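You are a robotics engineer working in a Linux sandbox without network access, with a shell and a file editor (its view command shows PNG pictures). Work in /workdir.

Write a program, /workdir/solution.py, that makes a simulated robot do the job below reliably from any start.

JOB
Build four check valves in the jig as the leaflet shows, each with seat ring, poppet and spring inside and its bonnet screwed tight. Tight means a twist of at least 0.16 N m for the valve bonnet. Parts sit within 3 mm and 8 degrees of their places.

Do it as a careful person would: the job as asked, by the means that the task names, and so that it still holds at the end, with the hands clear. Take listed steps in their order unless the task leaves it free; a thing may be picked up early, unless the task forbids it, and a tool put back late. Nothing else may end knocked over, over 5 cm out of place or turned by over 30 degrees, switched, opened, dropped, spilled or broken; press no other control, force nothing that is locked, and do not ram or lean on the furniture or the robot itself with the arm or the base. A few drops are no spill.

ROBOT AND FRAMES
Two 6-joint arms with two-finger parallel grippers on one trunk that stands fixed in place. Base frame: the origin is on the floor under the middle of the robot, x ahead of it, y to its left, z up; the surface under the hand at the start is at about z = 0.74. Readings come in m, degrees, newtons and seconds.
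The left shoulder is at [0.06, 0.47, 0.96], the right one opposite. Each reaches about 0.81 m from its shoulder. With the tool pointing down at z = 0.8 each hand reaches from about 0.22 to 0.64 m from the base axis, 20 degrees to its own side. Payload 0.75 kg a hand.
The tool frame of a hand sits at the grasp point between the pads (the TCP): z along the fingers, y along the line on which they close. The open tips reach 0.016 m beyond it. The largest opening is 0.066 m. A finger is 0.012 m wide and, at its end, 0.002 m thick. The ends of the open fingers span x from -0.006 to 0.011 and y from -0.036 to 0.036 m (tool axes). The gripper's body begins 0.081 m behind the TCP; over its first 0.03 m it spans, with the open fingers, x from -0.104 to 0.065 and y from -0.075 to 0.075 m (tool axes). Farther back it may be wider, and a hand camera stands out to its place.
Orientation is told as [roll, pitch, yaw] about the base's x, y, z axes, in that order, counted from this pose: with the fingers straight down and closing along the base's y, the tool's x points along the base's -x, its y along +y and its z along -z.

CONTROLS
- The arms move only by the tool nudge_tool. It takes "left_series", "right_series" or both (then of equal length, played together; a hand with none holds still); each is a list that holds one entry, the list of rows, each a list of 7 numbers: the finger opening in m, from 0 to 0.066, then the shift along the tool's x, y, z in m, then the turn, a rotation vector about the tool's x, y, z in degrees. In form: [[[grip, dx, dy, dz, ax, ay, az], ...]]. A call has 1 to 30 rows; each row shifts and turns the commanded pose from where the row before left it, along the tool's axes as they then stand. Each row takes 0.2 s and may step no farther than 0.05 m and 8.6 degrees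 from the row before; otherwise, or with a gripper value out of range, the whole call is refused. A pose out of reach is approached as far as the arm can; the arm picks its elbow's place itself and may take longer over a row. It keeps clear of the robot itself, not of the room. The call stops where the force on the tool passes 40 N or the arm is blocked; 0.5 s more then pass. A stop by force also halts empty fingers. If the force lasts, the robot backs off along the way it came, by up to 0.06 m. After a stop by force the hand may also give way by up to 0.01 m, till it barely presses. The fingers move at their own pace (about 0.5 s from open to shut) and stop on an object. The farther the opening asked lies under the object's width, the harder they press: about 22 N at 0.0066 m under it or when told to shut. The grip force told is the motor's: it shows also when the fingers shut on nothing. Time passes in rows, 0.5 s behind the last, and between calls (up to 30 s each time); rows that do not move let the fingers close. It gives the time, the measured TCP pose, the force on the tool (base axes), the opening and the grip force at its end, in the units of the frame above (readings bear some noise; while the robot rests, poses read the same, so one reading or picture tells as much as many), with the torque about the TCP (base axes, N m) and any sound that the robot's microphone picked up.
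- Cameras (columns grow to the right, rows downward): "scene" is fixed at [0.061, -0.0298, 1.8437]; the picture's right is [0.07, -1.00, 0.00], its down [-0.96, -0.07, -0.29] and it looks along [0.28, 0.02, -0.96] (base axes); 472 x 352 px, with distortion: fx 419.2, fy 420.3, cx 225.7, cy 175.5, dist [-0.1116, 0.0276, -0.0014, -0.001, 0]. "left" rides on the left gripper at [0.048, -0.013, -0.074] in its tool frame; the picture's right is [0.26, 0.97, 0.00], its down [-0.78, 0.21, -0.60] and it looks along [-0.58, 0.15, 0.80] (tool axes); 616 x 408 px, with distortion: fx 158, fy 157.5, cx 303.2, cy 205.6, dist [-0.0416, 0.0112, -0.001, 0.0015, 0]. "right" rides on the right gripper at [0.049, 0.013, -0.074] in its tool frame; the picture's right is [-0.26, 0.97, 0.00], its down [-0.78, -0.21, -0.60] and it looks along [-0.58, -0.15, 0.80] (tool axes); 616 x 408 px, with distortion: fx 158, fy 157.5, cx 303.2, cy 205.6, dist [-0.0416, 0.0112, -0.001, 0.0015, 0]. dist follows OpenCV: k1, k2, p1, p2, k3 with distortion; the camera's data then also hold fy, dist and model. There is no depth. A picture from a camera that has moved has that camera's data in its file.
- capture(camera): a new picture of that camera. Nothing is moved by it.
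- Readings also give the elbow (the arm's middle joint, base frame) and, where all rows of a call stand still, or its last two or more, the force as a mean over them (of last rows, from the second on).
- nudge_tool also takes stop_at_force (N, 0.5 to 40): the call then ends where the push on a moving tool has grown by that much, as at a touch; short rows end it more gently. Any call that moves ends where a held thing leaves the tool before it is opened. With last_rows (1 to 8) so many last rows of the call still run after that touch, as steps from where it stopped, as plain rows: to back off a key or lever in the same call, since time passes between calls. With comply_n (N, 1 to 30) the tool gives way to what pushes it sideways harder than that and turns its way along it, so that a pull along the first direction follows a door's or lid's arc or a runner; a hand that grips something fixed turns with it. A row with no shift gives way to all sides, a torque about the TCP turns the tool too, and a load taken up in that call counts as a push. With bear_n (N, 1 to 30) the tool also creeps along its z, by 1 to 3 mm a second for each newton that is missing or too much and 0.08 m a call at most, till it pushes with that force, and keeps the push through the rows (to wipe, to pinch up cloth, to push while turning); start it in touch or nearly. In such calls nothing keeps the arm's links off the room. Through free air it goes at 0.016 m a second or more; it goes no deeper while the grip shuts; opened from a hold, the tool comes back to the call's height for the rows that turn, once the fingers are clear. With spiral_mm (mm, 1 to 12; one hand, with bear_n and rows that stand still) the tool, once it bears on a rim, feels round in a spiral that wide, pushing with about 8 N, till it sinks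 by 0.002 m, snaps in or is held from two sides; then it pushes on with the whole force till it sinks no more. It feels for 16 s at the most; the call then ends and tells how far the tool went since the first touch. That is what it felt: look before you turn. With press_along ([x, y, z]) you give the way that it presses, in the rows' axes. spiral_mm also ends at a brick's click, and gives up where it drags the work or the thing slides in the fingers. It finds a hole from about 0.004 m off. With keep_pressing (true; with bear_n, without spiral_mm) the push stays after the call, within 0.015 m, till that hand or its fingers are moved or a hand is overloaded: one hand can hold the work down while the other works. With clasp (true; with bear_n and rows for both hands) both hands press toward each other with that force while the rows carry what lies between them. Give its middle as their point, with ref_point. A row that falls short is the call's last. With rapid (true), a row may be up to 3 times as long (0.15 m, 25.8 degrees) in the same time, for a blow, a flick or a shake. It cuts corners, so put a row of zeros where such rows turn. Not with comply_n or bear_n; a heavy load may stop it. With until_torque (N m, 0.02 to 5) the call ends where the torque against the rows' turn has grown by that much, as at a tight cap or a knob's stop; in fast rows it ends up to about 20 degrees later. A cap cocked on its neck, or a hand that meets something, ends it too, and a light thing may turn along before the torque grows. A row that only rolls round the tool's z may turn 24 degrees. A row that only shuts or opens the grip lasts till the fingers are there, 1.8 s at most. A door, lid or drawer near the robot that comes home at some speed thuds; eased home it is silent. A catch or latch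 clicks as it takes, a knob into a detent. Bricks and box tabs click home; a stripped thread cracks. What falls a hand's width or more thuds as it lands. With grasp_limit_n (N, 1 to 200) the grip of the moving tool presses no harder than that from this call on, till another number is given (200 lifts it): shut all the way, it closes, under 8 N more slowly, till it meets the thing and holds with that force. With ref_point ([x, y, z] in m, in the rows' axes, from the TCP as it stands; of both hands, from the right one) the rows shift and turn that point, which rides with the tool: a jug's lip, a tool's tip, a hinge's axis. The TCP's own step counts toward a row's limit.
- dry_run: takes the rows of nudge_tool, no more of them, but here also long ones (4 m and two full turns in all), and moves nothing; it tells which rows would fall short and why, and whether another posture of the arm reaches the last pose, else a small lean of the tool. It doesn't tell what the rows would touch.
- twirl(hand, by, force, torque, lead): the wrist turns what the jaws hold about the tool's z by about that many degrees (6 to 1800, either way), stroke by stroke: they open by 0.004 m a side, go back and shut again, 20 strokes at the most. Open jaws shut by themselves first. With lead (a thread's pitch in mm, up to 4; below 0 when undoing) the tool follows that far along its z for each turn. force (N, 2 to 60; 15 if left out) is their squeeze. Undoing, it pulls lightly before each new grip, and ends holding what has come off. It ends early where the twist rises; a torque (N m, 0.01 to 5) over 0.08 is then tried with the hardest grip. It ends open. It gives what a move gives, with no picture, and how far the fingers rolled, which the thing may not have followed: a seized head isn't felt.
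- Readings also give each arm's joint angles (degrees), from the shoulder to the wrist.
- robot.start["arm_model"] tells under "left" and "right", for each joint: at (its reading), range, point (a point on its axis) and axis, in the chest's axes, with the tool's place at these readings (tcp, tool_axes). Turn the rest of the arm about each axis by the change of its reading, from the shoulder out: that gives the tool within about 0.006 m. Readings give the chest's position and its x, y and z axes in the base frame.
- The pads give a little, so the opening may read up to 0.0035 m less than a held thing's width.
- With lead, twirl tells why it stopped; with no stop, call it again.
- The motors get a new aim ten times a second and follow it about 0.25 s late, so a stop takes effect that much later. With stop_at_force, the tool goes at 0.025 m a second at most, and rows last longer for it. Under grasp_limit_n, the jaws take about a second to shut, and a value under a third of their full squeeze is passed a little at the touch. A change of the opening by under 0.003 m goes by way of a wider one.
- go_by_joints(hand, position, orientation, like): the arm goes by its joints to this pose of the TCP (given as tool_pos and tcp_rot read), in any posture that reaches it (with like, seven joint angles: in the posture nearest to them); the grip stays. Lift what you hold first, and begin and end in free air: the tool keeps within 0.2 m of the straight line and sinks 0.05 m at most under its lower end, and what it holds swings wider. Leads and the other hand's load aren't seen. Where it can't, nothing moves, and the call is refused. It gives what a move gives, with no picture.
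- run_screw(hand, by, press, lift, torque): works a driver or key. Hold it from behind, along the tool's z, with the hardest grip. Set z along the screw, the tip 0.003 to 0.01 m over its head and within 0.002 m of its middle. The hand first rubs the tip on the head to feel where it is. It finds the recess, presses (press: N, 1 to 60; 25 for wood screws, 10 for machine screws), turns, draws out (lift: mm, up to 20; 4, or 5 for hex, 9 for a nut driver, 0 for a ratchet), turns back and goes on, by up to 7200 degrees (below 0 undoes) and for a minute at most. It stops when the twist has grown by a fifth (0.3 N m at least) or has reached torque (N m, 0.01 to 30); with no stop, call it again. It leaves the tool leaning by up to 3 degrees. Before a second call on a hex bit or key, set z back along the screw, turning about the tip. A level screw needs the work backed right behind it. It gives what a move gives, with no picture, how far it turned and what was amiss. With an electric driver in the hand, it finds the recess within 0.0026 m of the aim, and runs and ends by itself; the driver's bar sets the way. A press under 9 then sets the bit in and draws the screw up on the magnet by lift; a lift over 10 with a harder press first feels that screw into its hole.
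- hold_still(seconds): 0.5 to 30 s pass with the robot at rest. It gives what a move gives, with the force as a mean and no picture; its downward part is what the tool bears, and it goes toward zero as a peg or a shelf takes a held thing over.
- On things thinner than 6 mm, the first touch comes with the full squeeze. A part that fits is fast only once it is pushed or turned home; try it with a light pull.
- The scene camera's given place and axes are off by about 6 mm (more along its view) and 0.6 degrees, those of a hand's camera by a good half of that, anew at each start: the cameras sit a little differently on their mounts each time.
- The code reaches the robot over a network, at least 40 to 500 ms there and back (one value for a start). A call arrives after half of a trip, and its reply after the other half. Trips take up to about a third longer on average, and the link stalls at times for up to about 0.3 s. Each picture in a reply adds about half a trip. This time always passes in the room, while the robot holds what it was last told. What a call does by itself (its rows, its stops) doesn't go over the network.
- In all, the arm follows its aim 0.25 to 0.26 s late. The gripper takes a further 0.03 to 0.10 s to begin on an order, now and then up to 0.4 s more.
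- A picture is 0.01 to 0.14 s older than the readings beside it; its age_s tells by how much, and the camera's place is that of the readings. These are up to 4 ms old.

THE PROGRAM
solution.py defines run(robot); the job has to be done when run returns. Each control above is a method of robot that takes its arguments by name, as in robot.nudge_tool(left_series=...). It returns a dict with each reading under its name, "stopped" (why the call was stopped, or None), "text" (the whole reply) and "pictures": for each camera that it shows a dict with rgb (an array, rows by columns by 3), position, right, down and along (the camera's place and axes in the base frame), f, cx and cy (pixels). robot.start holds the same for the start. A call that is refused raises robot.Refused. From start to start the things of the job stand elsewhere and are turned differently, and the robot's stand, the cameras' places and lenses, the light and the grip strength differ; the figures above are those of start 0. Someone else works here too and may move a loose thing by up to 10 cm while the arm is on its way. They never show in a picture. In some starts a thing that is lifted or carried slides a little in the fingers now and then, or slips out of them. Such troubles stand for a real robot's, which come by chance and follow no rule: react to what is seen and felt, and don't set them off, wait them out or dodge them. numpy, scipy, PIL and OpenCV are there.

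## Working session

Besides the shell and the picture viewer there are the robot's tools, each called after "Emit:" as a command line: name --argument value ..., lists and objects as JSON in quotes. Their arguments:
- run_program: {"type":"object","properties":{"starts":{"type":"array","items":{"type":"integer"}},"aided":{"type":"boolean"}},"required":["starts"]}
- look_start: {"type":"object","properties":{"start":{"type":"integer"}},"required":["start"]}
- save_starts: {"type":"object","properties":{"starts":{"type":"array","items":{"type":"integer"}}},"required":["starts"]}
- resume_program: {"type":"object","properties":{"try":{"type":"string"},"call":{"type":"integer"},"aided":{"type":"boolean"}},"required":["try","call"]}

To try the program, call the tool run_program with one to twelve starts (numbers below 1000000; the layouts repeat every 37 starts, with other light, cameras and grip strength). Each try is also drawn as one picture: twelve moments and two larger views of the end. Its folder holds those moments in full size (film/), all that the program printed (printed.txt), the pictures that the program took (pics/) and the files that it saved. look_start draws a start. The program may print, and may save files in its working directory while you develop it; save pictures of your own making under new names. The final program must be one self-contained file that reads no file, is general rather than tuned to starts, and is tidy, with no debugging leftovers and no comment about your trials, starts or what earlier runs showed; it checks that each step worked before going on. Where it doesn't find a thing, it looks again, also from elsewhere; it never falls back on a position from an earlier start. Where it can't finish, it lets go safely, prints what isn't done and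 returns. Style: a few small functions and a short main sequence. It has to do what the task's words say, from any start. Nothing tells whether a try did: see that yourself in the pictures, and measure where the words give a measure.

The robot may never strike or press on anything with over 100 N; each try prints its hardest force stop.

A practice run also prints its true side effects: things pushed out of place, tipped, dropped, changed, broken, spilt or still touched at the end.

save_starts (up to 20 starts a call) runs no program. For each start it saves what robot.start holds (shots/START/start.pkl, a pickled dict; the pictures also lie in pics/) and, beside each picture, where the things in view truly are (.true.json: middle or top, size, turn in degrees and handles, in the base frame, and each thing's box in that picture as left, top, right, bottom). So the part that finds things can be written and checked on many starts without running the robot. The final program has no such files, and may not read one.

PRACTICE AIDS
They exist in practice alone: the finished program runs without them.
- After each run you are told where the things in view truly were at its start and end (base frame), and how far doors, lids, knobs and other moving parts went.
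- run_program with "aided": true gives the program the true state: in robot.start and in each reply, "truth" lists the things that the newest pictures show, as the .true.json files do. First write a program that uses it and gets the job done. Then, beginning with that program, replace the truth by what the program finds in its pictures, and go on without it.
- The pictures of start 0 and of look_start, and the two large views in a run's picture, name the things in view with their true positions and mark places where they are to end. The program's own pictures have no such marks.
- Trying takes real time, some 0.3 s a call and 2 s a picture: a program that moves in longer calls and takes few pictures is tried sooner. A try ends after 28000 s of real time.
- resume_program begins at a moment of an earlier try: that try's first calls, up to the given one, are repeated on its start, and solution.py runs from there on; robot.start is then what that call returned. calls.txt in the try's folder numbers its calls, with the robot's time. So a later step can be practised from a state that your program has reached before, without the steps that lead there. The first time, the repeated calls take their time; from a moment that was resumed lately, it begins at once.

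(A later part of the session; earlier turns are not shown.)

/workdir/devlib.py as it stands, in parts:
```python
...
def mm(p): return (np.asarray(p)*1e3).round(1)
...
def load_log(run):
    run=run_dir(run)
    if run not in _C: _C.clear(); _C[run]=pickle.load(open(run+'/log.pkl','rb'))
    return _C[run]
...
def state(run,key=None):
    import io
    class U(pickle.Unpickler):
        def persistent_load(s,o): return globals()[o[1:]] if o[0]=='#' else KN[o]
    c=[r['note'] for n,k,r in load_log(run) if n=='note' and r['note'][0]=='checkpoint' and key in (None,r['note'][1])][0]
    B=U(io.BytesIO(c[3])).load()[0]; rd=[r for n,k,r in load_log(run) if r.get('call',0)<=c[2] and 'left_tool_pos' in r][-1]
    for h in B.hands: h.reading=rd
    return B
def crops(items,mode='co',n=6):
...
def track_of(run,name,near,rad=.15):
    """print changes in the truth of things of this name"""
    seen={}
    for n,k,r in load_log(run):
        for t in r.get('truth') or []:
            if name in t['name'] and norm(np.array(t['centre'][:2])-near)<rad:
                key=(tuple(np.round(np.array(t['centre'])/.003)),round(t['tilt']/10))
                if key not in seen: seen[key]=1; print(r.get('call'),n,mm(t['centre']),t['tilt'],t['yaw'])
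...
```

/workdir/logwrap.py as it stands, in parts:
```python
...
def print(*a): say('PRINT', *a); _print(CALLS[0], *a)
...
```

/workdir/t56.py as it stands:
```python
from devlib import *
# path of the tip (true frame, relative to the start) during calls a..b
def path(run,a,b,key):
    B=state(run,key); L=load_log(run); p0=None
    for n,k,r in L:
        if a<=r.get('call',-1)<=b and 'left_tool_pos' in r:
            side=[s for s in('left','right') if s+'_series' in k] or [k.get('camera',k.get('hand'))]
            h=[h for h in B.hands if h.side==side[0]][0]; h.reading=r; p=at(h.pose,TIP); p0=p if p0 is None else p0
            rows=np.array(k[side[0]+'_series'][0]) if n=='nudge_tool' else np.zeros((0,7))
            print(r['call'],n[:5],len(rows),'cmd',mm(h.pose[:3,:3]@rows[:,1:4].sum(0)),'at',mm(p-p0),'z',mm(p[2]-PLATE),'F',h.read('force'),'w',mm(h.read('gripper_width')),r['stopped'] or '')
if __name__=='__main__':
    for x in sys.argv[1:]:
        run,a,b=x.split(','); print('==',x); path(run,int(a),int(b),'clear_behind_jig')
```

```bash
cd /workdir && python - <<'P'
from devlib import *
L=load_log('27:20')
for n,k,r in L:
    if r.get('call',0) in range(396,430) and r.get('truth'):
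        print(r['call'],n,[(mm(t['centre']).round().tolist(),t['tilt']) for t in r['truth'] if 'ring' in t['name'] and 'spr' not in t['name']])
print()
track_of('27:19','spring',np.array([.48,.05]),.12)
print(); track_of('27:24','spring',np.array([.52,-.08]),.06); print(); track_of('27:24','poppet',np.array([.52,-.08]),.06)
P
grep -n "STEP fit spring\|CONFIRM spring" runs/027_start19/log.txt | cut -c1-150
```

```text
396 nudge_tool [([473.0, 8.0, 770.0], 0), ([474.0, -56.0, 770.0], 0), ([473.0, 72.0, 770.0], 0), ([474.0, 135.0, 816.0], 3)]
397 capture [([473.0, 8.0, 770.0], 0), ([474.0, -56.0, 770.0], 0), ([473.0, 72.0, 770.0], 0), ([474.0, 135.0, 816.0], 3)]
398 nudge_tool [([473.0, 8.0, 770.0], 0), ([474.0, -56.0, 770.0], 0), ([473.0, 72.0, 770.0], 0), ([473.0, 136.0, 776.0], 90)]
399 nudge_tool [([473.0, 8.0, 770.0], 0), ([474.0, -56.0, 770.0], 0), ([473.0, 72.0, 770.0], 0), ([473.0, 136.0, 776.0], 90)]
400 go_by_joints [([473.0, 8.0, 770.0], 0), ([474.0, -56.0, 770.0], 0), ([473.0, 72.0, 770.0], 0), ([473.0, 136.0, 776.0], 90)]
401 nudge_tool [([473.0, 8.0, 770.0], 0), ([474.0, -56.0, 770.0], 0), ([473.0, 72.0, 770.0], 0), ([473.0, 136.0, 776.0], 90)]
402 nudge_tool [([473.0, 8.0, 770.0], 0), ([474.0, -56.0, 770.0], 0), ([473.0, 72.0, 770.0], 0), ([473.0, 136.0, 776.0], 90)]
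403 capture [([473.0, 8.0, 770.0], 0), ([474.0, -56.0, 770.0], 0), ([473.0, 72.0, 770.0], 0), ([473.0, 136.0, 776.0], 90)]
404 nudge_tool [([473.0, 8.0, 770.0], 0), ([474.0, -56.0, 770.0], 0), ([473.0, 72.0, 770.0], 0), ([473.0, 136.0, 776.0], 90)]
405 nudge_tool [([473.0, 8.0, 770.0], 0), ([474.0, -56.0, 770.0], 0), ([473.0, 72.0, 770.0], 0), ([473.0, 136.0, 776.0], 90)]
406 capture [([473.0, 8.0, 770.0], 0), ([474.0, -56.0, 770.0], 0), ([473.0, 72.0, 770.0], 0), ([473.0, 136.0, 776.0], 90)]
407 nudge_tool [([473.0, 8.0, 770.0], 0), ([474.0, -56.0, 770.0], 0), ([473.0, 72.0, 770.0], 0), ([473.0, 136.0, 776.0], 90)]
408 nudge_tool [([473.0, 8.0, 770.0], 0), ([474.0, -56.0, 770.0], 0), ([473.0, 72.0, 770.0], 0), ([473.0, 136.0, 776.0], 90)]
409 capture [([473.0, 8.0, 770.0], 0), ([474.0, -56.0, 770.0], 0), ([473.0, 72.0, 770.0], 0), ([473.0, 136.0, 776.0], 90)]
410 nudge_tool [([473.0, 8.0, 770.0], 0), ([474.0, -56.0, 770.0], 0), ([473.0, 72.0, 770.0], 0), ([473.0, 136.0, 776.0], 90)]
411 nudge_tool [([473.0, 8.0, 770.0], 0), ([474.0, -56.0, 770.0], 0), ([473.0, 72.0, 770.0], 0), ([473.0, 136.0, 776.0], 90)]
412 capture [([473.0, 8.0, 770.0], 0), ([474.0, -56.0, 770.0], 0), ([473.0, 72.0, 770.0], 0), ([473.0, 136.0, 776.0], 90)]
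413 nudge_tool [([473.0, 8.0, 770.0], 0), ([474.0, -56.0, 770.0], 0), ([473.0, 72.0, 770.0], 0), ([473.0, 136.0, 776.0], 90)]
414 nudge_tool [([473.0, 8.0, 770.0], 0), ([474.0, -56.0, 770.0], 0), ([473.0, 72.0, 770.0], 0), ([473.0, 136.0, 776.0], 90)]
415 nudge_tool [([473.0, 8.0, 770.0], 0), ([474.0, -56.0, 770.0], 0), ([473.0, 72.0, 770.0], 0), ([473.0, 136.0, 776.0], 90)]
416 capture [([473.0, 8.0, 770.0], 0), ([474.0, -56.0, 770.0], 0), ([473.0, 72.0, 770.0], 0), ([473.0, 136.0, 776.0], 90)]
417 nudge_tool [([473.0, 8.0, 770.0], 0), ([474.0, -56.0, 770.0], 0), ([473.0, 72.0, 770.0], 0), ([473.0, 136.0, 776.0], 90)]
418 capture [([473.0, 8.0, 770.0], 0), ([474.0, -56.0, 770.0], 0), ([473.0, 72.0, 770.0], 0), ([473.0, 136.0, 776.0], 90)]
419 nudge_tool [([473.0, 8.0, 770.0], 0), ([474.0, -56.0, 770.0], 0), ([473.0, 72.0, 770.0], 0), ([473.0, 136.0, 776.0], 90)]
420 capture [([473.0, 8.0, 770.0], 0), ([474.0, -56.0, 770.0], 0), ([473.0, 72.0, 770.0], 0), ([473.0, 136.0, 776.0], 90)]
421 nudge_tool [([473.0, 8.0, 770.0], 0), ([474.0, -56.0, 770.0], 0), ([473.0, 72.0, 770.0], 0), ([473.0, 136.0, 776.0], 90)]
422 capture [([473.0, 8.0, 770.0], 0), ([474.0, -56.0, 770.0], 0), ([473.0, 72.0, 770.0], 0), ([473.0, 136.0, 776.0], 90)]
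423 nudge_tool [([473.0, 8.0, 770.0], 0), ([474.0, -56.0, 770.0], 0), ([473.0, 72.0, 770.0], 0), ([473.0, 136.0, 776.0], 90)]
424 capture [([473.0, 8.0, 770.0], 0), ([474.0, -56.0, 770.0], 0), ([473.0, 72.0, 770.0], 0), ([473.0, 136.0, 776.0], 90)]
425 nudge_tool [([473.0, 8.0, 770.0], 0), ([474.0, -56.0, 770.0], 0), ([473.0, 72.0, 770.0], 0), ([473.0, 136.0, 776.0], 90)]
426 nudge_tool [([473.0, 8.0, 770.0], 0), ([474.0, -56.0, 770.0], 0), ([473.0, 72.0, 770.0], 0), ([473.0, 136.0, 776.0], 90)]
427 nudge_tool [([473.0, 8.0, 770.0], 0), ([474.0, -56.0, 770.0], 0), ([473.0, 72.0, 770.0], 0), ([473.0, 136.0, 776.0], 90)]
428 nudge_tool [([473.0, 8.0, 770.0], 0), ([474.0, -56.0, 770.0], 0), ([473.0, 72.0, 770.0], 0), ([473.0, 136.0, 776.0], 90)]
429 nudge_tool [([473.0, 8.0, 770.0], 0), ([474.0, -56.0, 770.0], 0), ([473.0, 72.0, 770.0], 0), ([473.0, 136.0, 776.0], 90)]

515 nudge_tool [521. -45. 829.] 1 88.0
516 nudge_tool [524. -29. 825.] 1 88.0
517 nudge_tool [524. -29. 829.] 1 88.0
519 nudge_tool [523. -29. 816.] 1 88.0
521 nudge_tool [521. -30. 812.] 1 88.0
522 nudge_tool [524. -28. 815.] 1 88.0
524 nudge_tool [523. -28. 809.] 1 88.0
525 nudge_tool [523. -29. 806.] 1 88.0
526 nudge_tool [523. -28. 804.] 1 88.0
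527 nudge_tool [523. -28. 801.] 1 88.0
528 nudge_tool [523. -29. 797.] 1 88.0
530 nudge_tool [524. -27. 801.] 1 88.0
531 nudge_tool [523. -29. 790.] 0 88.0
547 nudge_tool [505.  38. 827.] 0 164.0
548 nudge_tool [523.  38. 827.] 0 164.0
549 nudge_tool [524.  37. 827.] 0 164.0
551 nudge_tool [524.  38. 817.] 0 164.0
553 nudge_tool [523.  39. 814.] 0 164.0
556 nudge_tool [522.  39. 811.] 0 164.0
558 nudge_tool [524.  39. 809.] 0 164.0
560 nudge_tool [521.  41. 803.] 1 155.0
561 nudge_tool [522.  40. 803.] 1 155.0
563 nudge_tool [524.  39. 804.] 2 154.0
565 nudge_tool [523.  39. 803.] 7 153.0
568 nudge_tool [522.  40. 802.] 9 153.0
573 nudge_tool [522.  40. 801.] 15 153.0
581 nudge_tool [432.  78. 747.] 90 38.0
672 nudge_tool [524. -28. 790.] 1 87.0
673 nudge_tool [524. -29. 790.] 0 88.0
691 nudge_tool [524. -29. 791.] 1 88.0
693 nudge_tool [523. -28. 790.] 0 84.0
696 nudge_tool [526. -28. 791.] 2 88.0

722 nudge_tool [522. -58. 824.] 1 -100.0
723 nudge_tool [523. -56. 827.] 0 -101.0
725 nudge_tool [523. -57. 816.] 0 -101.0
727 nudge_tool [522. -57. 813.] 1 -101.0
729 nudge_tool [522. -57. 809.] 1 -100.0
730 nudge_tool [523. -56. 807.] 1 -100.0
731 nudge_tool [523. -57. 804.] 1 -100.0
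732 nudge_tool [523. -56. 802.] 0 -100.0
734 nudge_tool [524. -56. 802.] 1 -100.0
735 nudge_tool [525. -55. 802.] 1 -103.0
742 nudge_tool [521. -56. 819.] 1 -114.0
753 nudge_tool [523. -55. 802.] 0 -115.0
757 nudge_tool [520. -58. 818.] 1 -117.0
794 nudge_tool [521. -59. 811.] 1 -117.0
807 nudge_tool [520. -58. 813.] 1 -117.0
816 nudge_tool [520. -58. 807.] 1 -117.0
825 nudge_tool [525. -55. 833.] 0 -117.0
855 nudge_tool [524. -57. 829.] 0 -76.0
857 nudge_tool [523. -57. 822.] 0 -75.0
859 nudge_tool [525. -56. 821.] 1 -76.0
930 nudge_tool [520. -58. 815.] 2 -74.0
932 nudge_tool [524. -56. 816.] 1 -74.0
980 nudge_tool [ 512. -114.  810.] 0 -168.0
1007 nudge_tool [520. -59. 816.] 2 -161.0
1082 nudge_tool [524. -55. 832.] 1 -159.0
1111 nudge_tool [ 511. -111.  808.] 1 -139.0
1117 nudge_tool [524. -57. 813.] 1 -139.0
1138 nudge_tool [525. -55. 814.] 2 -138.0
1146 nudge_tool [527. -54. 802.] 4 -138.0
1153 nudge_tool [524. -57. 819.] 3 -135.0
1169 nudge_tool [521. -59. 813.] 4 -131.0
1215 nudge_tool [524. -56. 811.] 1 -121.0
1224 nudge_tool [527. -54. 832.] 1 -121.0
1273 capture [521. -59. 815.] 2 -47.0
1335 nudge_tool [522. -54. 821.] 1 -30.0
1342 nudge_tool [522. -55. 808.] 1 -30.0
1627 nudge_tool [537. -61. 801.] 70 -37.0
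1628 nudge_tool [538. -61. 799.] 98 -130.0
1630 nudge_tool [539. -61. 798.] 107 -147.0
1632 nudge_tool [540. -61. 797.] 122 -159.0
1636 nudge_tool [540. -61. 797.] 128 -164.0
1637 nudge_tool [540. -62. 797.] 124 -162.0
1639 nudge_tool [538. -64. 798.] 120 -163.0
1640 nudge_tool [533. -71. 798.] 114 -167.0
1641 nudge_tool [533. -70. 798.] 114 -167.0
1642 nudge_tool [533. -70. 798.] 115 -168.0
1644 nudge_tool [534. -71. 797.] 120 -171.0
1646 nudge_tool [530. -79. 792.] 132 -179.0
1648 nudge_tool [530. -80. 791.] 135 180.0
1649 nudge_tool [529. -79. 791.] 135 179.0
1650 nudge_tool [529. -80. 791.] 133 180.0
1651 nudge_tool [528. -79. 790.] 138 178.0
1652 nudge_tool [528. -80. 791.] 136 178.0
1655 nudge_tool [527. -80. 790.] 138 178.0
1658 nudge_tool [521. -78. 791.] 142 165.0
1665 nudge_tool [524. -81. 792.] 128 173.0
1667 nudge_tool [ 521. -108.  749.] 97 -166.0
1668 nudge_tool [ 515. -111.  747.] 90 27.0
1752 nudge_tool [ 513. -113.  747.] 90 19.0

409 nudge_tool [519. -24. 816.] 0 -78.0
435 nudge_tool [524. -57. 815.] 0 -56.0
436 nudge_tool [525. -55. 820.] 0 -55.0
438 nudge_tool [525. -57. 804.] 0 -56.0
440 nudge_tool [526. -57. 806.] 0 -56.0
441 nudge_tool [526. -55. 806.] 0 -56.0
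444 nudge_tool [526. -55. 804.] 0 -55.0
445 nudge_tool [525. -56. 800.] 0 -55.0
446 nudge_tool [525. -55. 800.] 0 -56.0
448 nudge_tool [527. -55. 800.] 11 -57.0
451 nudge_tool [526. -55. 800.] 11 -58.0
455 nudge_tool [524. -58. 811.] 11 -59.0
457 nudge_tool [523. -56. 810.] 11 -59.0
458 nudge_tool [525. -57. 807.] 11 -59.0
459 nudge_tool [523. -55. 809.] 11 -59.0
461 nudge_tool [523. -56. 807.] 11 -59.0
464 nudge_tool [525. -55. 811.] 11 -59.0
466 nudge_tool [523. -57. 803.] 11 -60.0
467 nudge_tool [524. -56. 801.] 11 -60.0
474 nudge_tool [527. -56. 800.] 11 -62.0
486 nudge_tool [527. -54. 799.] 11 -63.0
489 nudge_tool [526. -55. 799.] 12 -65.0
515 nudge_tool [524. -56. 805.] 11 -66.0
533 nudge_tool [524. -56. 799.] 11 -67.0
540 nudge_tool [527. -54. 830.] 10 -67.0
571 nudge_tool [525. -55. 821.] 0 -98.0
581 nudge_tool [525. -55. 799.] 0 -98.0
584 nudge_tool [527. -54. 799.] 5 -99.0
725 nudge_tool [524. -56. 799.] 5 -100.0
727 nudge_tool [523. -57. 799.] 6 -100.0
728 nudge_tool [523. -57. 799.] 4 -101.0
757 nudge_tool [521. -57. 804.] 3 -116.0
794 nudge_tool [521. -58. 800.] 10 -124.0
807 nudge_tool [520. -58. 805.] 7 -126.0
930 nudge_tool [520. -58. 805.] 3 -128.0
1009 nudge_tool [523. -57. 802.] 1 -121.0
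1169 nudge_tool [521. -59. 802.] 5 -126.0
1258 nudge_tool [527. -56. 799.] 10 -125.0
1272 nudge_tool [521. -59. 803.] 7 -125.0
1627 nudge_tool [533. -60. 799.] 63 -111.0
1628 nudge_tool [533. -59. 799.] 97 -109.0
1630 nudge_tool [534. -59. 799.] 107 -107.0
1632 nudge_tool [537. -60. 798.] 122 -103.0
1636 nudge_tool [537. -60. 798.] 128 -102.0
1639 nudge_tool [535. -62. 799.] 120 -107.0
1640 nudge_tool [529. -69. 799.] 114 -114.0
1641 nudge_tool [530. -69. 799.] 114 -114.0
1642 nudge_tool [530. -69. 799.] 115 -114.0
1646 nudge_tool [529. -75. 794.] 129 -109.0
1651 nudge_tool [527. -76. 793.] 136 -97.0
1652 nudge_tool [526. -76. 794.] 134 -97.0
1656 nudge_tool [526. -76. 793.] 137 -97.0
1658 nudge_tool [519. -74. 795.] 141 -109.0
1661 nudge_tool [521. -74. 795.] 133 -107.0
1667 nudge_tool [525. -74. 794.] 119 -103.0
1668 nudge_tool [526. -73. 795.] 111 -106.0
1670 nudge_tool [526. -74. 795.] 112 -113.0
1677 nudge_tool [525. -75. 793.] 131 -107.0
1684 nudge_tool [522. -73. 795.] 124 -118.0
1686 nudge_tool [524. -72. 795.] 117 -95.0
1707 nudge_tool [523. -72. 796.] 113 -105.0
1710 nudge_tool [523. -74. 795.] 114 -117.0
1711 nudge_tool [523. -74. 795.] 118 -116.0
1717 nudge_tool [523. -74. 793.] 128 -122.0
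1724 nudge_tool [520. -72. 795.] 114 -136.0
1727 nudge_tool [521. -73. 794.] 128 -126.0
1748 nudge_tool [521. -73. 793.] 127 -126.0
1752 nudge_tool [ 495. -102.  754.] 66 14.0
256:505 STEP fit spring 2 t=852
273:533    CONFIRM spring 2 [-0.2  0.2 27.3] yaw 0.0 tilt 0.0 0.62 T[-2.   0.7] z[28. 49.] tilt 0 yaw 88.0
274:533 STEP fit spring 3 t=894
307:583    CONFIRM spring 3 [ 0.1  0.2 27.2] yaw -0.0 tilt 0.0 0.40 T[ -1.9 -63.3] z[28. 49.] tilt 0 yaw 88.0
308:583 STEP fit spring 1 t=988
326:621    CONFIRM spring 1 [-0.4 -0.2 28.3] yaw -0.0 tilt 0.0 0.41 T[-2.   1.7] z[28. 49.] tilt 0 yaw -149.0
327:621 STEP fit spring 0 t=1054
344:652    CONFIRM spring 0 [-0.1 -0.3 28.5] yaw 0.0 tilt 0.0 0.52 T[-1.1  2.7] z[28. 49.] tilt 0 yaw 62.0
```

```bash
cd /workdir && awk '/STEP fit seat ring 0/{f=1} /STEP fit poppet/{f=0} f' runs/027_start24/log.txt | cut -c1-170; for k in "body" "seat ring" poppet spring; do echo $k; cat runs/027_start*/log.txt | grep "CONFIRM $k" | sed 's/.*tilt 0.0 //' | awk '{printf "%s ",$1}' | tr ' ' '\n' | sort | tr '\n' ' '; echo; done; for k in "body" "seat ring" poppet spring; do echo $k; cat runs/027_start*/log.txt | awk -v k="$k" '/STEP/{f=index($0,"fit " k)} /insert/{g=1} /set_down|pick/{g=0} f&&g&&/lowered/{gsub(/[\[\]]/," "); printf "%s ",$6}'; echo; done
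```

```text
261 STEP fit seat ring 0 t=454
261  pick seat ring right (15, np.int64(-5)) [ 670.6 -359.1  742. ] yaw 0.0 tilt 0.0
268    loose [ 671.6 -359.1  740.4] yaw -0.0 tilt 0.0 0.80 T[-5.6 -1.9] z[-12.  -4.] tilt 0 yaw -5.0
270    loose [ 673.1 -359.5  738.5] yaw -0.0 tilt 0.0 0.73 T[-7.1 -1.5] z[-12.  -4.] tilt 0 yaw -5.0
275    loose [ 674.  -359.5  737.9] yaw -0.0 tilt 0.0 0.66 T[-8.  -1.5] z[-12.  -4.] tilt 0 yaw -5.0
279    loose [ 674.1 -359.6  737.6] yaw -0.0 tilt 0.0 0.66 T[-8.1 -1.4] z[-12.  -4.] tilt 0 yaw -5.0
281    load [ 0.4 -0.7  1.2] change [ 0.6 -0.8 -0. ] [-0.3 -0.8  0. ] 0.62 w 19.5 T[-8.7 -0.8] z[-11.  -3.] tilt 0 yaw -5.0
281    gripped 19.5 24.9 [ 668.6 -359.6  727.3]
281  insert 0 35
285    load [ 0.5 -0.8  1.4] change [-0.  -0.  -0.1] [ 0.1  0.1 -0. ] 0.61 w 18.9 T[-6.4 -2.4] z[54. 62.] tilt 1 yaw 20.0
285    target [-0.1  0.4] 0.52 jig 0.90 off [0.6 0.5 0.2] AT [-0.6 -1.2 51.9]
287    load [ 0.5 -0.8  1.3] change [ 0.  -0.   0.1] [-0.1 -0.2 -0. ] 0.60 w 18.9 T[-6.9 -3. ] z[47. 56.] tilt 2 yaw 20.0
287    target [0.  0.4] 0.56 jig 0.88 off [0.7 0.8 0.2] AT [ 0.1  0.5 45.1]
288    lower from [-0.6 -0.1 42.2]
293    lowered to [ 0.3  0.4 37.4] [-8.5 -8.1  4.5]
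294    load [ 0.5 -0.8  1.2] change [-0.   0.   0.1] [ 0.2 -0.2  0. ] 0.63 w 18.9 T[-7.1 -2.9] z[39. 48.] tilt 2 yaw 19.0
294    target [-0.   0.4] 0.57 jig 0.85 off [0.9 0.6 0.4] AT [-0.   0.3 37.6]
298    placed seat ring 0 [ 0.4  0.3 13.8] yaw 0.0 tilt 0.0 0.33
298    CONFIRM seat ring 0 [ 0.4  0.3 13.8] yaw 0.0 tilt 0.0 0.33 T[-4.3 -1.6] z[10. 39.] tilt 106 yaw 114.0
298 STEP fit seat ring 2 t=520
298  pick seat ring left (15, np.int64(-45)) [432.  165.8 742. ] yaw 0.0 tilt 0.0
304    loose [432.5 168.  739.8] yaw 0.0 tilt 0.0 0.78 T[-1.5 -1. ] z[-12.  -4.] tilt 0 yaw 145.0
306    loose [432.9 168.  739.1] yaw 0.0 tilt 0.0 0.72 T[-1.9 -1. ] z[-12.  -4.] tilt 0 yaw 145.0
308    loose [434.2 167.2 737.6] yaw -0.0 tilt 0.0 0.74 T[-3.2 -0.2] z[-12.  -4.] tilt 0 yaw 145.0
312    loose [434.2 167.  737.5] yaw -0.0 tilt 0.0 0.70 T[-3.2 -0. ] z[-12.  -4.] tilt 0 yaw 145.0
314    load [ 0.2  0.5 -0.1] change [ 0.5  0.2 -0.1] [-0.5 -0.6 -0. ] 0.64 w 19.2 T[-4.8 -0.3] z[-12.  -3.] tilt 0 yaw 146.0
314    gripped 19.2 24.8 [428.7 167.  727.2]
314  insert 2 -45
317    load [ 0.2  0.5 -0.3] change [-0.1  0.1  0.2] [0.2 0.3 0. ] 0.61 w 19.2 T[-6.1 -1.8] z[57. 65.] tilt 1 yaw 146.0
317    target [0.4 0. ] 0.65 jig 0.91 off [ 0.8 -0.2  1.3] AT [ 0.2 -0.2 55.8]
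319    load [ 0.3  0.4 -0.4] change [-0.1  0.   0. ] [-0.1 -0.3 -0. ] 0.67 w 19.2 T[-6.1 -1.2] z[46. 54.] tilt 0 yaw 146.0
319    target [ 0.3 -0. ] 0.57 jig 0.91 off [ 0.7 -0.1  1.1] AT [ 0.6 -0.2 44.9]
320    lower from [-0.1 -0.1 41.4]
325    lowered to [-0.5 -0.9 36.7] [ 3.7 -2.8  6.6]
326    load [ 0.2  0.4 -0.4] change [0.1 0.  0.1] [0.6 0.6 0. ] 0.60 w 19.2 T[-5.9 -1. ] z[38. 47.] tilt 3 yaw 146.0
326    target [ 0.2 -0.3] 0.62 jig 0.87 off [ 0.8 -0.2  1. ] AT [-0.3 -1.2 36.7]
330    placed seat ring 2 [-0.  -0.5 15.2] yaw 0.0 tilt 0.0 0.86
330    CONFIRM seat ring 2 [-0.  -0.5 15.2] yaw 0.0 tilt 0.0 0.86 T[-2.5 -1.6] z[14. 22.] tilt 0 yaw 150.0
330 STEP fit seat ring 3 t=570
330  pick seat ring right (10, np.int64(90)) [ 485.8 -138.3  742. ] yaw 0.0 tilt 0.0
336    loose [ 485.4 -137.3  740.8] yaw 0.0 tilt 0.0 0.73 T[-5.4 -2.7] z[-8.  0.] tilt 0 yaw 54.0
338    loose [ 485.  -138.   743.1] yaw 0.0 tilt 0.0 0.65 T[-5. -2.] z[-8.  0.] tilt 0 yaw 54.0
343    loose [ 484.9 -137.5  742.6] yaw 0.0 tilt 0.0 0.56 T[-4.9 -2.5] z[-8.  0.] tilt 0 yaw 54.0
345    load [ 0.6 -0.3  0.9] change [0.3 0.2 0.1] [ 0.3 -0.  -0. ] 0.55 w 19.2 T[-5.8 -2.7] z[-8.  0.] tilt 0 yaw 54.0
345    gripped 19.2 25.2 [ 479.4 -137.5  732.3]
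345  set_down [379.7  32.  740. ] (np.int64(80),)
349    load [ 0.7 -0.4  0.6] change [ 0.1 -0.1  0.2] [-0.  -0.1  0. ] 0.69 w 19.2 T[-3.4 -1.6] z[50. 58.] tilt 0 yaw 44.0
351    load [ 0.7 -0.5  0.8] change [ 0.1 -0.  -0.1] [ 0.2  0.2 -0. ] 0.60 w 19.2 T[-4.5 -1.4] z[ 3. 12.] tilt 1 yaw 44.0
351    lower from [-1.3  0.4 13.8]
359    lowered to [ 1.6  1.6 -1.7] [10.3 12.2 11.3]
362  pick seat ring left (10, np.int64(-50)) [379.7  32.  740. ] yaw -10.4 tilt 0.0
369    loose [379.3  31.8 740. ] yaw -0.0 tilt 0.0 0.76 T[-2.3  0.2] z[-12.  -4.] tilt 0 yaw 44.0
371    loose [379.3  31.6 739.7] yaw -0.0 tilt 0.0 0.70 T[-2.3  0.4] z[-12.  -4.] tilt 0 yaw 44.0
375    loose [380.1  31.4 738.7] yaw -0.0 tilt 0.0 0.69 T[-3.1  0.6] z[-12.  -4.] tilt 0 yaw 44.0
378    loose [380.2  31.1 738.1] yaw -0.0 tilt 0.0 0.68 T[-3.2  0.9] z[-12.  -4.] tilt 0 yaw 44.0
380    load [-0.5  0.5  1.5] change [ 1.1 -0.5 -0. ] [-0.6 -0.8  0. ] 0.64 w 19.2 T[-4.9  1. ] z[-11.  -3.] tilt 0 yaw 44.0
380    gripped 19.2 25.0 [374.7  31.1 727.8]
380  insert 3 -40
384    load [-0.4  0.4  1.3] change [-0.1  0.   0.2] [-0.1  0.1 -0. ] 0.67 w 19.2 T[-5.  -1.8] z[57. 66.] tilt 1 yaw 54.0
384    target [ 0.4 -0.2] 0.57 jig 0.90 off [ 0.8 -0.6  1.5] AT [ 0.4 -0.5 55.8]
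386    load [-0.4  0.4  1.2] change [-0.   0.   0.1] [-0.1 -0.1 -0. ] 0.64 w 19.2 T[-5.3 -1.6] z[48. 56.] tilt 1 yaw 54.0
386    target [ 0.2 -0.1] 0.50 jig 0.88 off [ 0.8 -0.6  1.2] AT [-0.8  1.1 46.7]
389    lower from [-0.4 -0.1 42.1]
392    lowered to [ 0.6  0.  35.5] [-10.9   8.1   3. ]
393    load [-0.3  0.4  1.2] change [-0.1 -0.   0.1] [-0.4 -0.2  0. ] 0.56 w 19.2 T[-5.2 -1.4] z[37. 45.] tilt 1 yaw 54.0
393    target [-0.4  0. ] 0.62 jig 0.85 off [ 0.7 -0.3  1.4] AT [ 0.7 -0.5 35.7]
397    placed seat ring 3 [-0.4 -0.1 14.8] yaw -0.0 tilt 0.0 0.86
397    CONFIRM seat ring 3 [-0.4 -0.1 14.8] yaw -0.0 tilt 0.0 0.86 T[-3.1 -1.6] z[14. 22.] tilt 0 yaw 59.0
body
0.46 0.52 0.52 0.52 0.53 0.54 0.54 0.56 0.56 0.56 0.56 0.57 0.57 0.58 0.58 0.58 0.60 0.60 0.60 0.61 0.62 0.62 0.62 0.62 0.62 0.62 0.62 0.63 0.63 0.63 0.63 0.64 0.64 0.64 0.65 0.65 0.65 0.65 0.65 0.66 0.66 0.66 0.66 0.67 0.68 0.70 
seat ring
0.33 0.39 0.46 0.46 0.52 0.60 0.62 0.62 0.66 0.67 0.68 0.69 0.70 0.70 0.72 0.74 0.74 0.75 0.76 0.77 0.77 0.78 0.79 0.79 0.79 0.80 0.80 0.80 0.81 0.81 0.85 0.85 0.86 0.86 0.87 0.91 0.93 
poppet
0.34 0.35 0.37 0.38 0.53 0.53 0.57 0.58 0.60 0.60 0.60 0.62 0.62 0.63 0.63 0.63 0.64 0.64 0.65 0.65 0.66 0.67 0.71 0.72 0.72 0.74 0.77 0.79 
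spring
0.31 0.40 0.41 0.42 0.44 0.46 0.46 0.50 0.52 0.54 0.56 0.60 0.62 0.64 0.65 0.65 0.66 0.67 0.67 0.68 0.70 0.72 0.72 0.73 0.77 0.81 0.82 0.85 
body
0.2 0.7 -0. 0.3 -0.1 1.5 0.3 0.1 0.6 0.2 0.5 0.5 0.5 -0.2 0.2 0.5 0.7 -1.2 -0.3 0.5 0.2 0.4 0.7 0.5 0.4 0.6 0.5 -0.3 -1.1 -0.6 -1.1 -0.3 -0. -0. -0.9 0.4 -0.1 -0.1 0.4 -0.1 -0.3 4.5 0.2 0.3 0.2 0.2 
seat ring
37.1 35.6 37.9 36.5 36.7 36.7 36.6 37.5 36.7 36. 37. 36.1 36.6 34.4 36.5 37.2 34.6 37.7 36.9 37.5 36.8 37.3 37.8 35.8 36.8 35.9 37.2 36.6 36.9 34.3 37. 38. 38. 38.2 36.7 38. 37.2 37.4 36.7 35.5 
poppet
27.5 29.9 30.4 31.5 40.4 39. 39.2 38.3 38.1 38.3 29. 28.3 32.8 31.7 29.3 28.2 28.9 30.3 30.9 24.5 31.6 30.6 29.9 30.9 28.4 29. 29.6 27.5 29.9 29.7 30.2 30.9 34.8 34.4 33.6 34.1 33.6 34. 34.3 31.4 31.2 
spring
31.4 31.6 33.4 33.2 30.8 32.5 29.3 32.8 29.6 30. 32. 30. 33.2 33.2 35.7 32.3 33.1 31.2 32.2 33. 33.6 33.2 33.3 33.2 31.5 33.6 33.1 36.8 37.3 37.3 37.4 37.1 37.5 37.4 37.9 37.5 37.8 37.6 37.4 36.9 37.6 37.8 37.8 37.9 38. 38.5 37.4 37.4 36.4 36.3 36. 36.9 36.6 35.3 35. 35.1 35.5 30.6 31.5 
```

```bash
cd /workdir && awk '/STEP fit spring 3/{f=1} /STEP fit spring 1/{f=0} f' runs/027_start19/log.txt | cut -c1-150 | tail -n +7; echo; awk '$1>=615 && $1<=665' runs/027_start17/log.txt | cut -c1-150 | grep -v wiggl | tail -n +1 | head -24; echo; grep -B12 -A5 "lowered to \[.* 4.5\]" runs/027_start18/log.txt | cut -c1-150
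```

```text
546    gripped 14.4 26.8 [422.5 -78.7 735.4]
546  insert 3 -50
550    load [-2.3  0.5 -0.4] change [0.  0.  0.2] [ 0. -0. -0.] 0.92 w 14.4 T[-2.   4.7] z[64. 85.] tilt 0 yaw 164.0
550    target [ 0.4 -0.4] 0.42 jig 0.87 off [ 0.  -1.   0.2] AT [-1.6 -0.6 62.9]
552    load [-2.2  0.6 -0.4] change [ 0.   0.2 -0. ] [ 0.2 -0.  -0. ] 0.72 w 14.4 T[-1.7  4.6] z[54. 75.] tilt 0 yaw 164.0
552    target [ 0.2 -0.4] 0.40 jig 0.84 off [ 0.2 -1.   0.4] AT [-0.5 -0.7 52.9]
555    lower from [-0.3 -0.5 51. ]
559      wiggle [524.9  33.7 808.5] [ 0.  -1.   6.8]
560      wiggled (0.004,) [522.7  36.  802. ] [-5.3  5.6  6.4]
562      wiggle [523.7  35.1 803.1] [-6.5  6.9  8.8]
563      wiggled (0.004,) [524.9  34.2 803.4] [-4.   5.6  7.9]
564      wiggle [524.8  34.3 803.3] [ 4.1 -1.5 11.1]
565      wiggled (0.005,) [524.9  34.3 801.8] [-9.3  9.   8.2]
567      wiggle [524.3  34.4 801.6] [-0.2  1.3 10.9]
568      wiggled (0.004,) [523.2  34.9 800.7] [-1.1  2.6  9.7]
570      wiggle [523.9  34.7 801.4] [-9.7 10.3  8.5]
571      wiggled (0.004,) [525.2  33.7 801.2] [-5.8  4.3  8.2]
572      wiggle [524.7  34.  800.7] [ 9.9 -8.  11.1]
573      wiggled (0.005,) [523.9  33.9 799.8] [-9.8 10.6  8.2]
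575      wiggle [524.3  33.7 799.9] [-1.4 -0.5  9.6]
576      wiggled (0.004,) [524.5  33.6 799.5] [ 6.5 -6.1  9.4]
577      wiggle [524.3  33.6 799.5] [0.5 0.9 8.8]
578      wiggled (0.005,) [523.7  33.3 799.4] [-0.3  1.4  8.2]
578    lowered to [-1.7 -0.4 35.7] [-0.3  1.4  8.2]
579    load [-2.   0.6 -0.2] change [-0.1  0.2 -0.3] [0.1 0.1 0. ] 0.41 w 13.9 T[-4.2  6.6] z[36. 62.] tilt 16 yaw 153.0
579    target [ 0.3 -0.1] 0.00 jig 0.82 off [-0.  -0.9  0.4] AT [-1.8  0.1 35.4]
583    placed spring 3 [ 0.1  0.2 27.2] yaw -0.0 tilt 0.0 0.40
583    CONFIRM spring 3 [ 0.1  0.2 27.2] yaw -0.0 tilt 0.0 0.40 T[ -1.9 -63.3] z[28. 49.] tilt 0 yaw 88.0

616    loose [439.2 143.5 739.8] yaw -0.0 tilt 0.0 0.92 T[2.8 1.5] z[-12.  14.] tilt 0 yaw 92.0
618    loose [438.9 144.2 740.2] yaw -0.0 tilt 0.0 0.83 T[3.1 0.8] z[-12.  14.] tilt 0 yaw 92.0
620    load [ 1.6 -0.1 -1.6] change [-0.9  0.9 -0.1] [-0.2 -0.7  0. ] 0.84 w 8.6 T[ 3.6 -1.5] z[-12.  14.] tilt 0 yaw 91.0
620    gripped 8.6 22.6 [433.4 144.2 740.2]
620  insert 1 -45
624    load [ 1.5 -0.1 -1.5] change [ 0.1 -0.2 -0.1] [-0.4 -0.  -0. ] 0.79 w 8.6 T[ 3.5 -0.1] z[58. 84.] tilt 0 yaw 91.0
624    target [ 0.4 -0.5] 0.60 jig 0.91 off [0.2 0.1 1. ] AT [-0.6  0.4 58.7]
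626    load [ 1.5 -0.1 -1.4] change [ 0.1 -0.  -0. ] [-0.1 -0.1  0. ] 0.69 w 8.6 T[ 2.8 -0.9] z[41. 67.] tilt 1 yaw 91.0
626    target [ 0.4 -0.5] 0.60 jig 0.90 off [ 0.5 -0.3  1.2] AT [-0.7 -0.3 41.6]
628    lower from [ 0.2 -0.4 42.8]
634    lowered to [-1.4 -2.4 40.4] [-13.5  14.5   5.9]
635    load [ 1.2 -0.1 -1.3] change [ 0.4 -0.4  0. ] [-0.7 -0.8  0. ] 0.83 w 8.6 T[ 2.4 -0.1] z[40. 66.] tilt 2 yaw 91.0
635    target [ 0.4 -0.3] 0.51 jig 0.89 off [ 0.4 -0.1  1.3] AT [-1.8 -2.7 40.5]
637    load [ 1.2 -0.1 -1.3] change [ 0.  -0.2 -0.1] [-0.6 -0.   0. ] 0.78 w 8.6 T[3.9 0.3] z[41. 67.] tilt 1 yaw 91.0
637    target [-0.3  0.2] 0.65 jig 0.93 off [ 0.4 -0.3  1.1] AT [-0.7  0.1 41.3]
638    lower from [ 0.2  0.5 41.4]
650    lowered to [-1.9 -3.  39. ] [ 2.1 -0.9  5.8]
651    load [ 1.3 -0.4 -1.2] change [-0.4 -0.2 -0.1] [-0.3  0.4 -0. ] 0.40 w 8.6 T[ 4.1 -1.3] z[37. 68.] tilt 12 yaw 90.0
651    target [ 0.2 -0.3] 0.47 jig 0.90 off [ 0.5 -0.3  1.4] AT [-1.6 -2.1 39.1]
653    load [ 1.2 -0.4 -1.2] change [ 0.2 -0.2  0. ] [-0.3 -0.4 -0. ] 0.47 w 8.6 T[ 4.6 -1. ] z[46. 77.] tilt 12 yaw 90.0
653    target [-0.1 -0.4] 0.65 jig 0.92 off [ 0.4 -0.1  1.4] AT [ 0.2 -0.  48.1]
658      settle True 5 [-0.3 -0.3 -0.1]
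658    lower from [-0.3  0.3 42.4]
664    lowered to [-0.4 -1.9 39.2] [-18.7  20.3   3.6]
```

```bash
cd /workdir && cat t41.py; python t41.py 27:17 626 650 | cut -c1-200; python t56.py 27:17,627,634
```

```text
from devlib import *
L=load_log(sys.argv[1]); a,b=map(int,sys.argv[2:4]); rb=Fake(dict(L[0][2]))
aims={}
def rp(r,s):
    p=frame(r[s+'_tool_pos']); p[:3,:3]=Rotation.from_euler('xyz',r[s+'_tcp_rot'],degrees=True).as_matrix()@FINGERS_DOWN; return p
for n,k,r in L[1:]:
    if n=='go_by_joints':
        s=k['hand']; aims[s]=frame(k['position']); aims[s][:3,:3]=Rotation.from_euler('xyz',k['orientation'],degrees=True).as_matrix()@FINGERS_DOWN; rows=[]
    elif n=='nudge_tool':
        s='left' if 'left_series' in k else 'right'; rows=k[s+'_series'][0]
        for w in rows: aims[s]=aims.get(s,np.eye(4))@frame(w[1:4],np.radians(w[4:]))
    else: continue
    if a<=r['call']<=b: print(r['call'],n[:2],s[0],len(rows),'aim',mm(aims[s][:3,3]),'at',mm(r[s+'_tool_pos']),'q',np.array(r[s+'_joint angles']),'dq',np.degrees(inverse(s,aims[s])-inverse(s,rp(r,s))).round(1),'F',np.array(r[s+'_force']).round(),(r['stopped'] or '')[:30])
    if r['stopped']: aims[s]=rp(r,s)
627 nu l 4 aim [527.7  -9.4 868.8] at [522.5  -4.9 830.1] q [46.6 56.4  0.  46.5 -3.6 51.2  0.1] dq [ 0.  -3.4  0.2  0.2 -0.4 -0.2] F [ 11. -12.  -7.] 
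628 nu l 4 aim [528.4  -6.9 859.1] at [523.1  -3.7 828.9] q [46.6 56.3  0.  46.9 -4.  50.8  0.4] dq [ 0.2 -2.5 -0.2 -0.2 -0.1  0.2] F [-1.  1. -4.] 
629 nu l 4 aim [525.9  -5.4 833.4] at [523.5  -4.7 827.3] q [46.5 56.5  0.  47.  -3.8 50.2  0.4] dq [ 0.2 -0.3 -0.5 -0.3  0.2  0.4] F [ 3. -3.  5.] 
630 nu l 4 aim [525.   -5.3 831.3] at [523.6  -4.8 827. ] q [46.6 56.5  0.  47.  -4.  50.1  0.4] dq [ 0.1 -0.2 -0.3 -0.4  0.2  0.4] F [-1.  2.  6.] 
631 nu l 4 aim [525.2  -4.3 828.8] at [524.   -4.7 826.9] q [46.4 56.5  0.  47.1 -3.4 50.   0.1] dq [ 0.1 -0.1 -0.1  0.1  0.1 -0. ] F [-3.  2.  7.] 
632 nu l 12 aim [525.2  -4.3 828.8] at [523.8  -3.7 826.5] q [46.3 56.2  0.  47.7 -3.1 49.5 -0.2] dq [-0.1  0.2 -0.8  0.4  0.6 -0.3] F [-14.  13.   6.] 
633 nu l 4 aim [524.3  -8.  830.8] at [524.8  -4.7 826.4] q [46.4 56.7  0.  46.7 -3.4 50.2 -0.1] dq [-0.3 -0.3 -0.1  0.4 -0.3 -0.5] F [-18.  20.   5.] 
634 nu l 12 aim [524.3  -8.  830.8] at [524.8  -5.  826.5] q [46.5 56.5  0.  47.2 -3.7 49.7  0.2] dq [-0.2 -0.1 -0.6  0.1  0.3 -0.1] F [-14.  14.   6.] 
636 nu l 5 aim [524.5  -8.1 840.1] at [522.5  -3.4 827.4] q [46.5 57.4  0.  44.7 -3.5 53.2  0.1] dq [-0.2 -0.5 -1.2  0.   0.4 -0.1] F [-19.  20.   0.] 
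638 nu l 4 aim [524.5  -7.3 839.7] at [522.1  -2.9 827.5] q [46.6 57.6  0.  44.3 -4.  53.8  0.3] dq [-0.2 -0.4 -1.3  0.2  0.5 -0.2] F [-21.  21.   0.] 
639 nu l 4 aim [525.7  -6.2 834.9] at [522.7  -3.9 826.7] q [46.7 57.9  0.  43.9 -4.  53.8  0.3] dq [ 0.  -0.4 -0.5  0.1 -0.3 -0.2] F [-7.  8.  4.] 
640 nu l 4 aim [525.   -4.2 831.1] at [524.   -4.9 826.5] q [46.6 57.9  0.  44.  -4.  53.2  0.3] dq [ 0.1 -0.4  0.   0.2  0.2 -0.3] F [ 1. -0.  6.] 
641 nu l 4 aim [523.6  -5.  829.6] at [523.9  -4.9 826.5] q [46.7 57.9  0.  44.  -4.2 53.2  0.3] dq [-0.1 -0.3  0.   0.1  0.2 -0.4] F [ 10. -12.   8.] 
642 nu l 12 aim [523.6  -5.  829.6] at [523.1  -3.8 825.3] q [46.7 57.5  0.  44.9 -4.2 52.6  0.3] dq [-0.   0.  -0.9 -0.1  0.8 -0.1] F [-6.  8.  6.] 
643 nu l 4 aim [526.6  -5.5 833.6] at [523.4  -3.6 825.5] q [46.7 58.   0.  43.9 -4.3 53.7  0.7] dq [ 0.1 -0.3 -0.6 -0.2 -0.1  0.2] F [-3.  2.  5.] 
644 nu l 4 aim [524.5  -4.6 828.8] at [524.3  -4.7 825.7] q [46.6 58.   0.  43.9 -4.1 53.1  0.5] dq [ 0.  -0.3 -0.   0.1  0.2  0.1] F [ 5. -5.  7.] 
645 nu l 12 aim [524.5  -4.6 828.8] at [524.2  -3.3 824.7] q [46.5 57.9  0.  44.3 -3.8 53.1  0.2] dq [-0.1 -0.2 -0.4  0.2  0.2 -0.1] F [-6.  6.  6.] 
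646 nu l 4 aim [523.6  -6.4 830.7] at [523.7  -3.5 824.9] q [46.6 57.9  0.  44.2 -4.2 53.2  0.4] dq [-0.2 -0.3 -0.4  0.   0.1 -0. ] F [-12.  14.   5.] 
647 nu l 4 aim [523.5  -5.8 828.2] at [523.7  -3.7 824.9] q [46.6 57.9  0.  44.2 -4.2 53.2  0.4] dq [-0.1 -0.2 -0.2 -0.1 -0.   0.1] F [ 4. -4.  8.] 
648 nu l 12 aim [523.5  -5.8 828.2] at [523.7  -4.1 824.8] q [46.6 57.7  0.  44.6 -4.1 52.6  0.5] dq [-0.1  0.  -0.7 -0.   0.6  0. ] F [-12.  15.   6.] 
649 nu l 4 aim [524.9  -6.9 830.7] at [523.8  -4.1 824.9] q [46.6 58.3  0.  43.4 -4.2 53.8  0.5] dq [-0.1 -0.4 -0.   0.1 -0.5 -0.1] F [-19.  20.   3.] 
650 nu l 12 aim [524.9  -6.9 830.7] at [525.2  -4.9 825.2] q [46.6 58.2  0.  43.6 -4.2 53.2  0.4] dq [-0.1 -0.4 -0.1 -0.2  0.1  0. ] F [ 2. -1.  6.] 
== 27:17,627,634
627 nudge 4 cmd [ 3.8 -2.1 28.8] at [0. 0. 0.] z 58.1 F [ 10.9 -12.1  -6.6] w 8.6 
628 nudge 4 cmd [-0.4  2.6 -9.7] at [ 0.7  1.3 -1.3] z 56.9 F [-1.   0.7 -4.5] w 8.6 
629 nudge 4 cmd [ -4.9   1.4 -25.3] at [ 1.2  0.3 -2.9] z 55.3 F [ 3.1 -3.2  4.8] w 8.6 
630 nudge 4 cmd [-1.   0.  -2.1] at [ 1.4  0.2 -3.2] z 54.9 F [-1.2  2.1  6.2] w 8.6 
631 nudge 4 cmd [-0.   1.  -2.4] at [ 1.7  0.2 -3.2] z 54.9 F [-3.2  2.5  6.9] w 8.6 
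632 nudge 12 cmd [ 0. -0.  0.] at [ 1.6  1.1 -3.6] z 54.6 F [-14.   13.1   5.9] w 8.6 
633 nudge 4 cmd [-0.6 -3.8  2.1] at [ 2.5  0.2 -3.7] z 54.5 F [-18.   19.6   4.6] w 8.6 
634 nudge 12 cmd [ 0.  0. -0.] at [ 2.7 -0.1 -3.7] z 54.5 F [-13.5  14.5   5.9] w 8.6 
```

```bash
cd /workdir && python - <<'P'
from devlib import *
crops([('27:19',[546,550,552,579,583]),('27:24',[298])],'o',6); a=cv2.imread('v/a.png')
crops([('27:19',[546,550,552,579,583]),('27:24',[298])],'',6); b=cv2.imread('v/a.png')
cv2.imwrite('v/a.png',np.vstack([a,b]))
P
```

```text
(no output)
```

View /workdir/v/a.png

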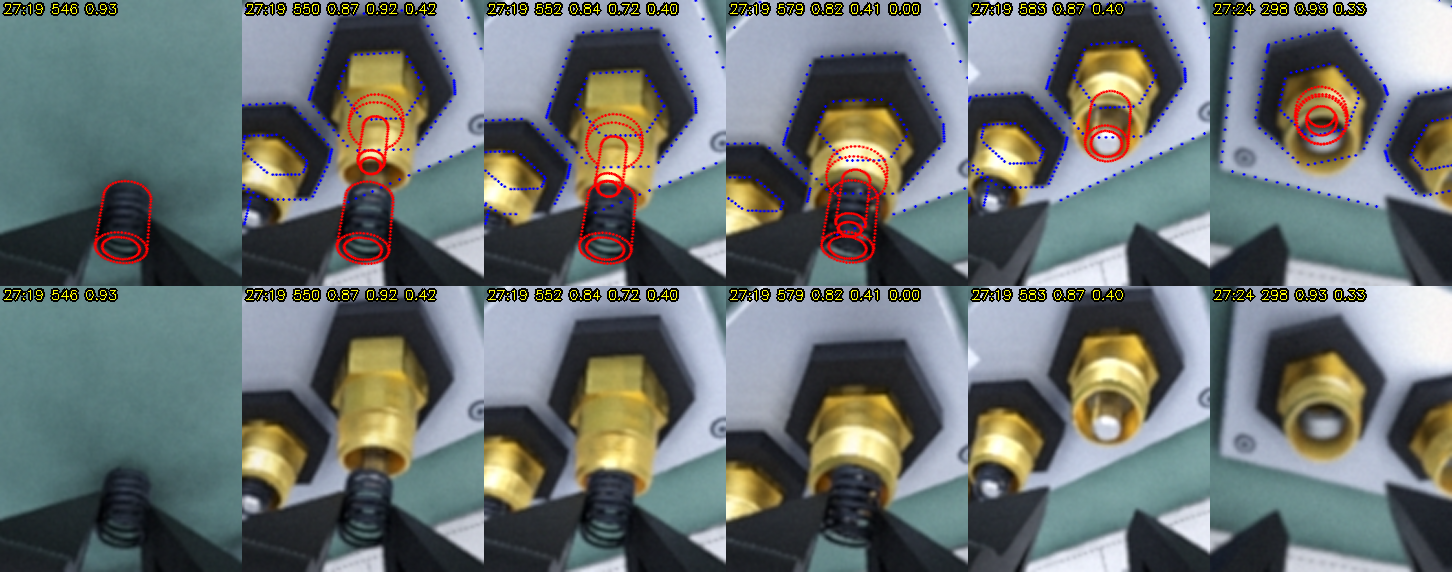

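```bash
cd /workdir && python - <<'P'
from devlib import *
for s in range(13,25):
    L=load_log('27:%d'%s); J=state('27:%d'%s,'clear_behind_jig').jig; last={}; out=[]; step=''
    for n,k,r in L:
        if n=='note' and r['note'][0]=='checkpoint': step=r['note'][1]
        for t in r.get('truth') or []:
            c=np.array(t['centre'])
            if 'body' in t['name'] and abs(c[0]-J[0,3])<.02 and abs(c[1]-J[1,3])<.12 and not step.startswith(('fit body','clear')):
                key=int(round((c[1]-J[1,3])/.064+1.5)); bad=c[2]>.7735 or t['tilt']>3
                if bad!=last.get(key,False): out.append((r['call'],step,key,mm(c[2]-.772).item(),t['tilt']))
                last[key]=bad
    print(s,out[:8])
P
awk '/STEP fit body 3/{f=1} /STEP fit body 1/{f=0} f' runs/027_start19/log.txt | cut -c1-150 | tail -n 9;  grep -B14 -A5 "lowered to.* 4.5\] \[" runs/027_start18/log.txt | cut -c1-150
```

```text
13 [(473, 'fit poppet 1', 1, 1.0, 4), (475, 'fit poppet 1', 1, 0.0, 1), (813, 'screw 2', 2, 2.0, 0), (814, 'screw 2', 2, 0.0, 0), (1294, 'screw 0', 0, 2.0, 0), (1295, 'screw 0', 0, 0.0, 0)]
14 []
15 []
16 []
17 [(648, 'fit poppet 1', 1, 1.0, 4), (649, 'fit poppet 1', 1, 1.0, 3), (650, 'fit poppet 1', 1, 2.0, 7), (652, 'fit poppet 1', 1, 0.0, 0), (684, 'fit poppet 1', 1, 1.0, 6), (687, 'fit poppet 1', 1, 0.0, 0), (701, 'fit poppet 1', 1, 1.0, 6), (705, 'fit poppet 1', 1, 0.0, 0)]
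18 [(711, 'fit poppet 0', 0, 1.0, 4), (712, 'fit poppet 0', 0, 1.0, 3), (864, 'fit bonnet 3', 3, 4.0, 20)]
19 [(439, 'fit poppet 3', 3, 3.0, 17), (560, 'fit spring 3', 3, 0.0, 1), (563, 'fit spring 3', 3, 1.0, 5), (565, 'fit spring 3', 3, 1.0, 3)]
20 []
21 []
22 [(242, 'fit seat ring 1', 1, 1.0, 4), (243, 'fit seat ring 1', 1, 0.0, 0), (340, 'fit seat ring 3', 3, 1.0, 4), (342, 'fit seat ring 3', 3, 1.0, 3)]
23 [(523, 'fit poppet 3', 3, 1.0, 4), (524, 'fit poppet 3', 3, 1.0, 3), (525, 'fit poppet 3', 3, 2.0, 9), (584, 'fit poppet 0', 0, 2.0, 7), (590, 'fit poppet 0', 0, 0.0, 2), (642, 'fit spring 3', 3, 0.0, 0)]
24 [(1658, 'fit bonnet 0', 0, 2.0, 10), (1665, 'fit bonnet 0', 0, 1.0, 3)]
132    target [0. 0.] 0.72 jig 0.82 off [ 0.8 -0.9  0.5] AT [-2.4 -1.1 23.7]
134    load [-0.4  0.1 -1.1] change [0.  0.  0.3] [-0.2 -0.3 -0.1] 0.77 w 29.3 T[-1.   2.6] z[11. 51.] tilt 0 yaw -30.0
134    target [0. 0.] 0.77 jig 0.81 off [ 0.6 -0.8  0.6] AT [ 1.   0.9 11.1]
136    lower from [ 0.2 -0.1 12.7]
144    lowered to [-0.4  0.5  0.4] [-16.   14.6   4.8]
145    load [-0.4  0.1 -1.2] change [-0.  -0.   0.1] [-0.2 -0.  -0.2] 0.65 w 29.3 T[-0.2  3.2] z[ 0. 40.] tilt 0 yaw -30.0
145    target [0. 0.] 0.65 jig 0.80 off [ 0.4 -0.9  0.4] AT [-0.6  0.7  0.3]
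149    placed body 3 [ 0.4  0.2 -0.1] yaw -0.0 tilt 0.0 0.52
149    CONFIRM body 3 [ 0.4  0.2 -0.1] yaw -0.0 tilt 0.0 0.52 T[-0.9  2.7] z[ 0. 40.] tilt 0 yaw -30.0
```

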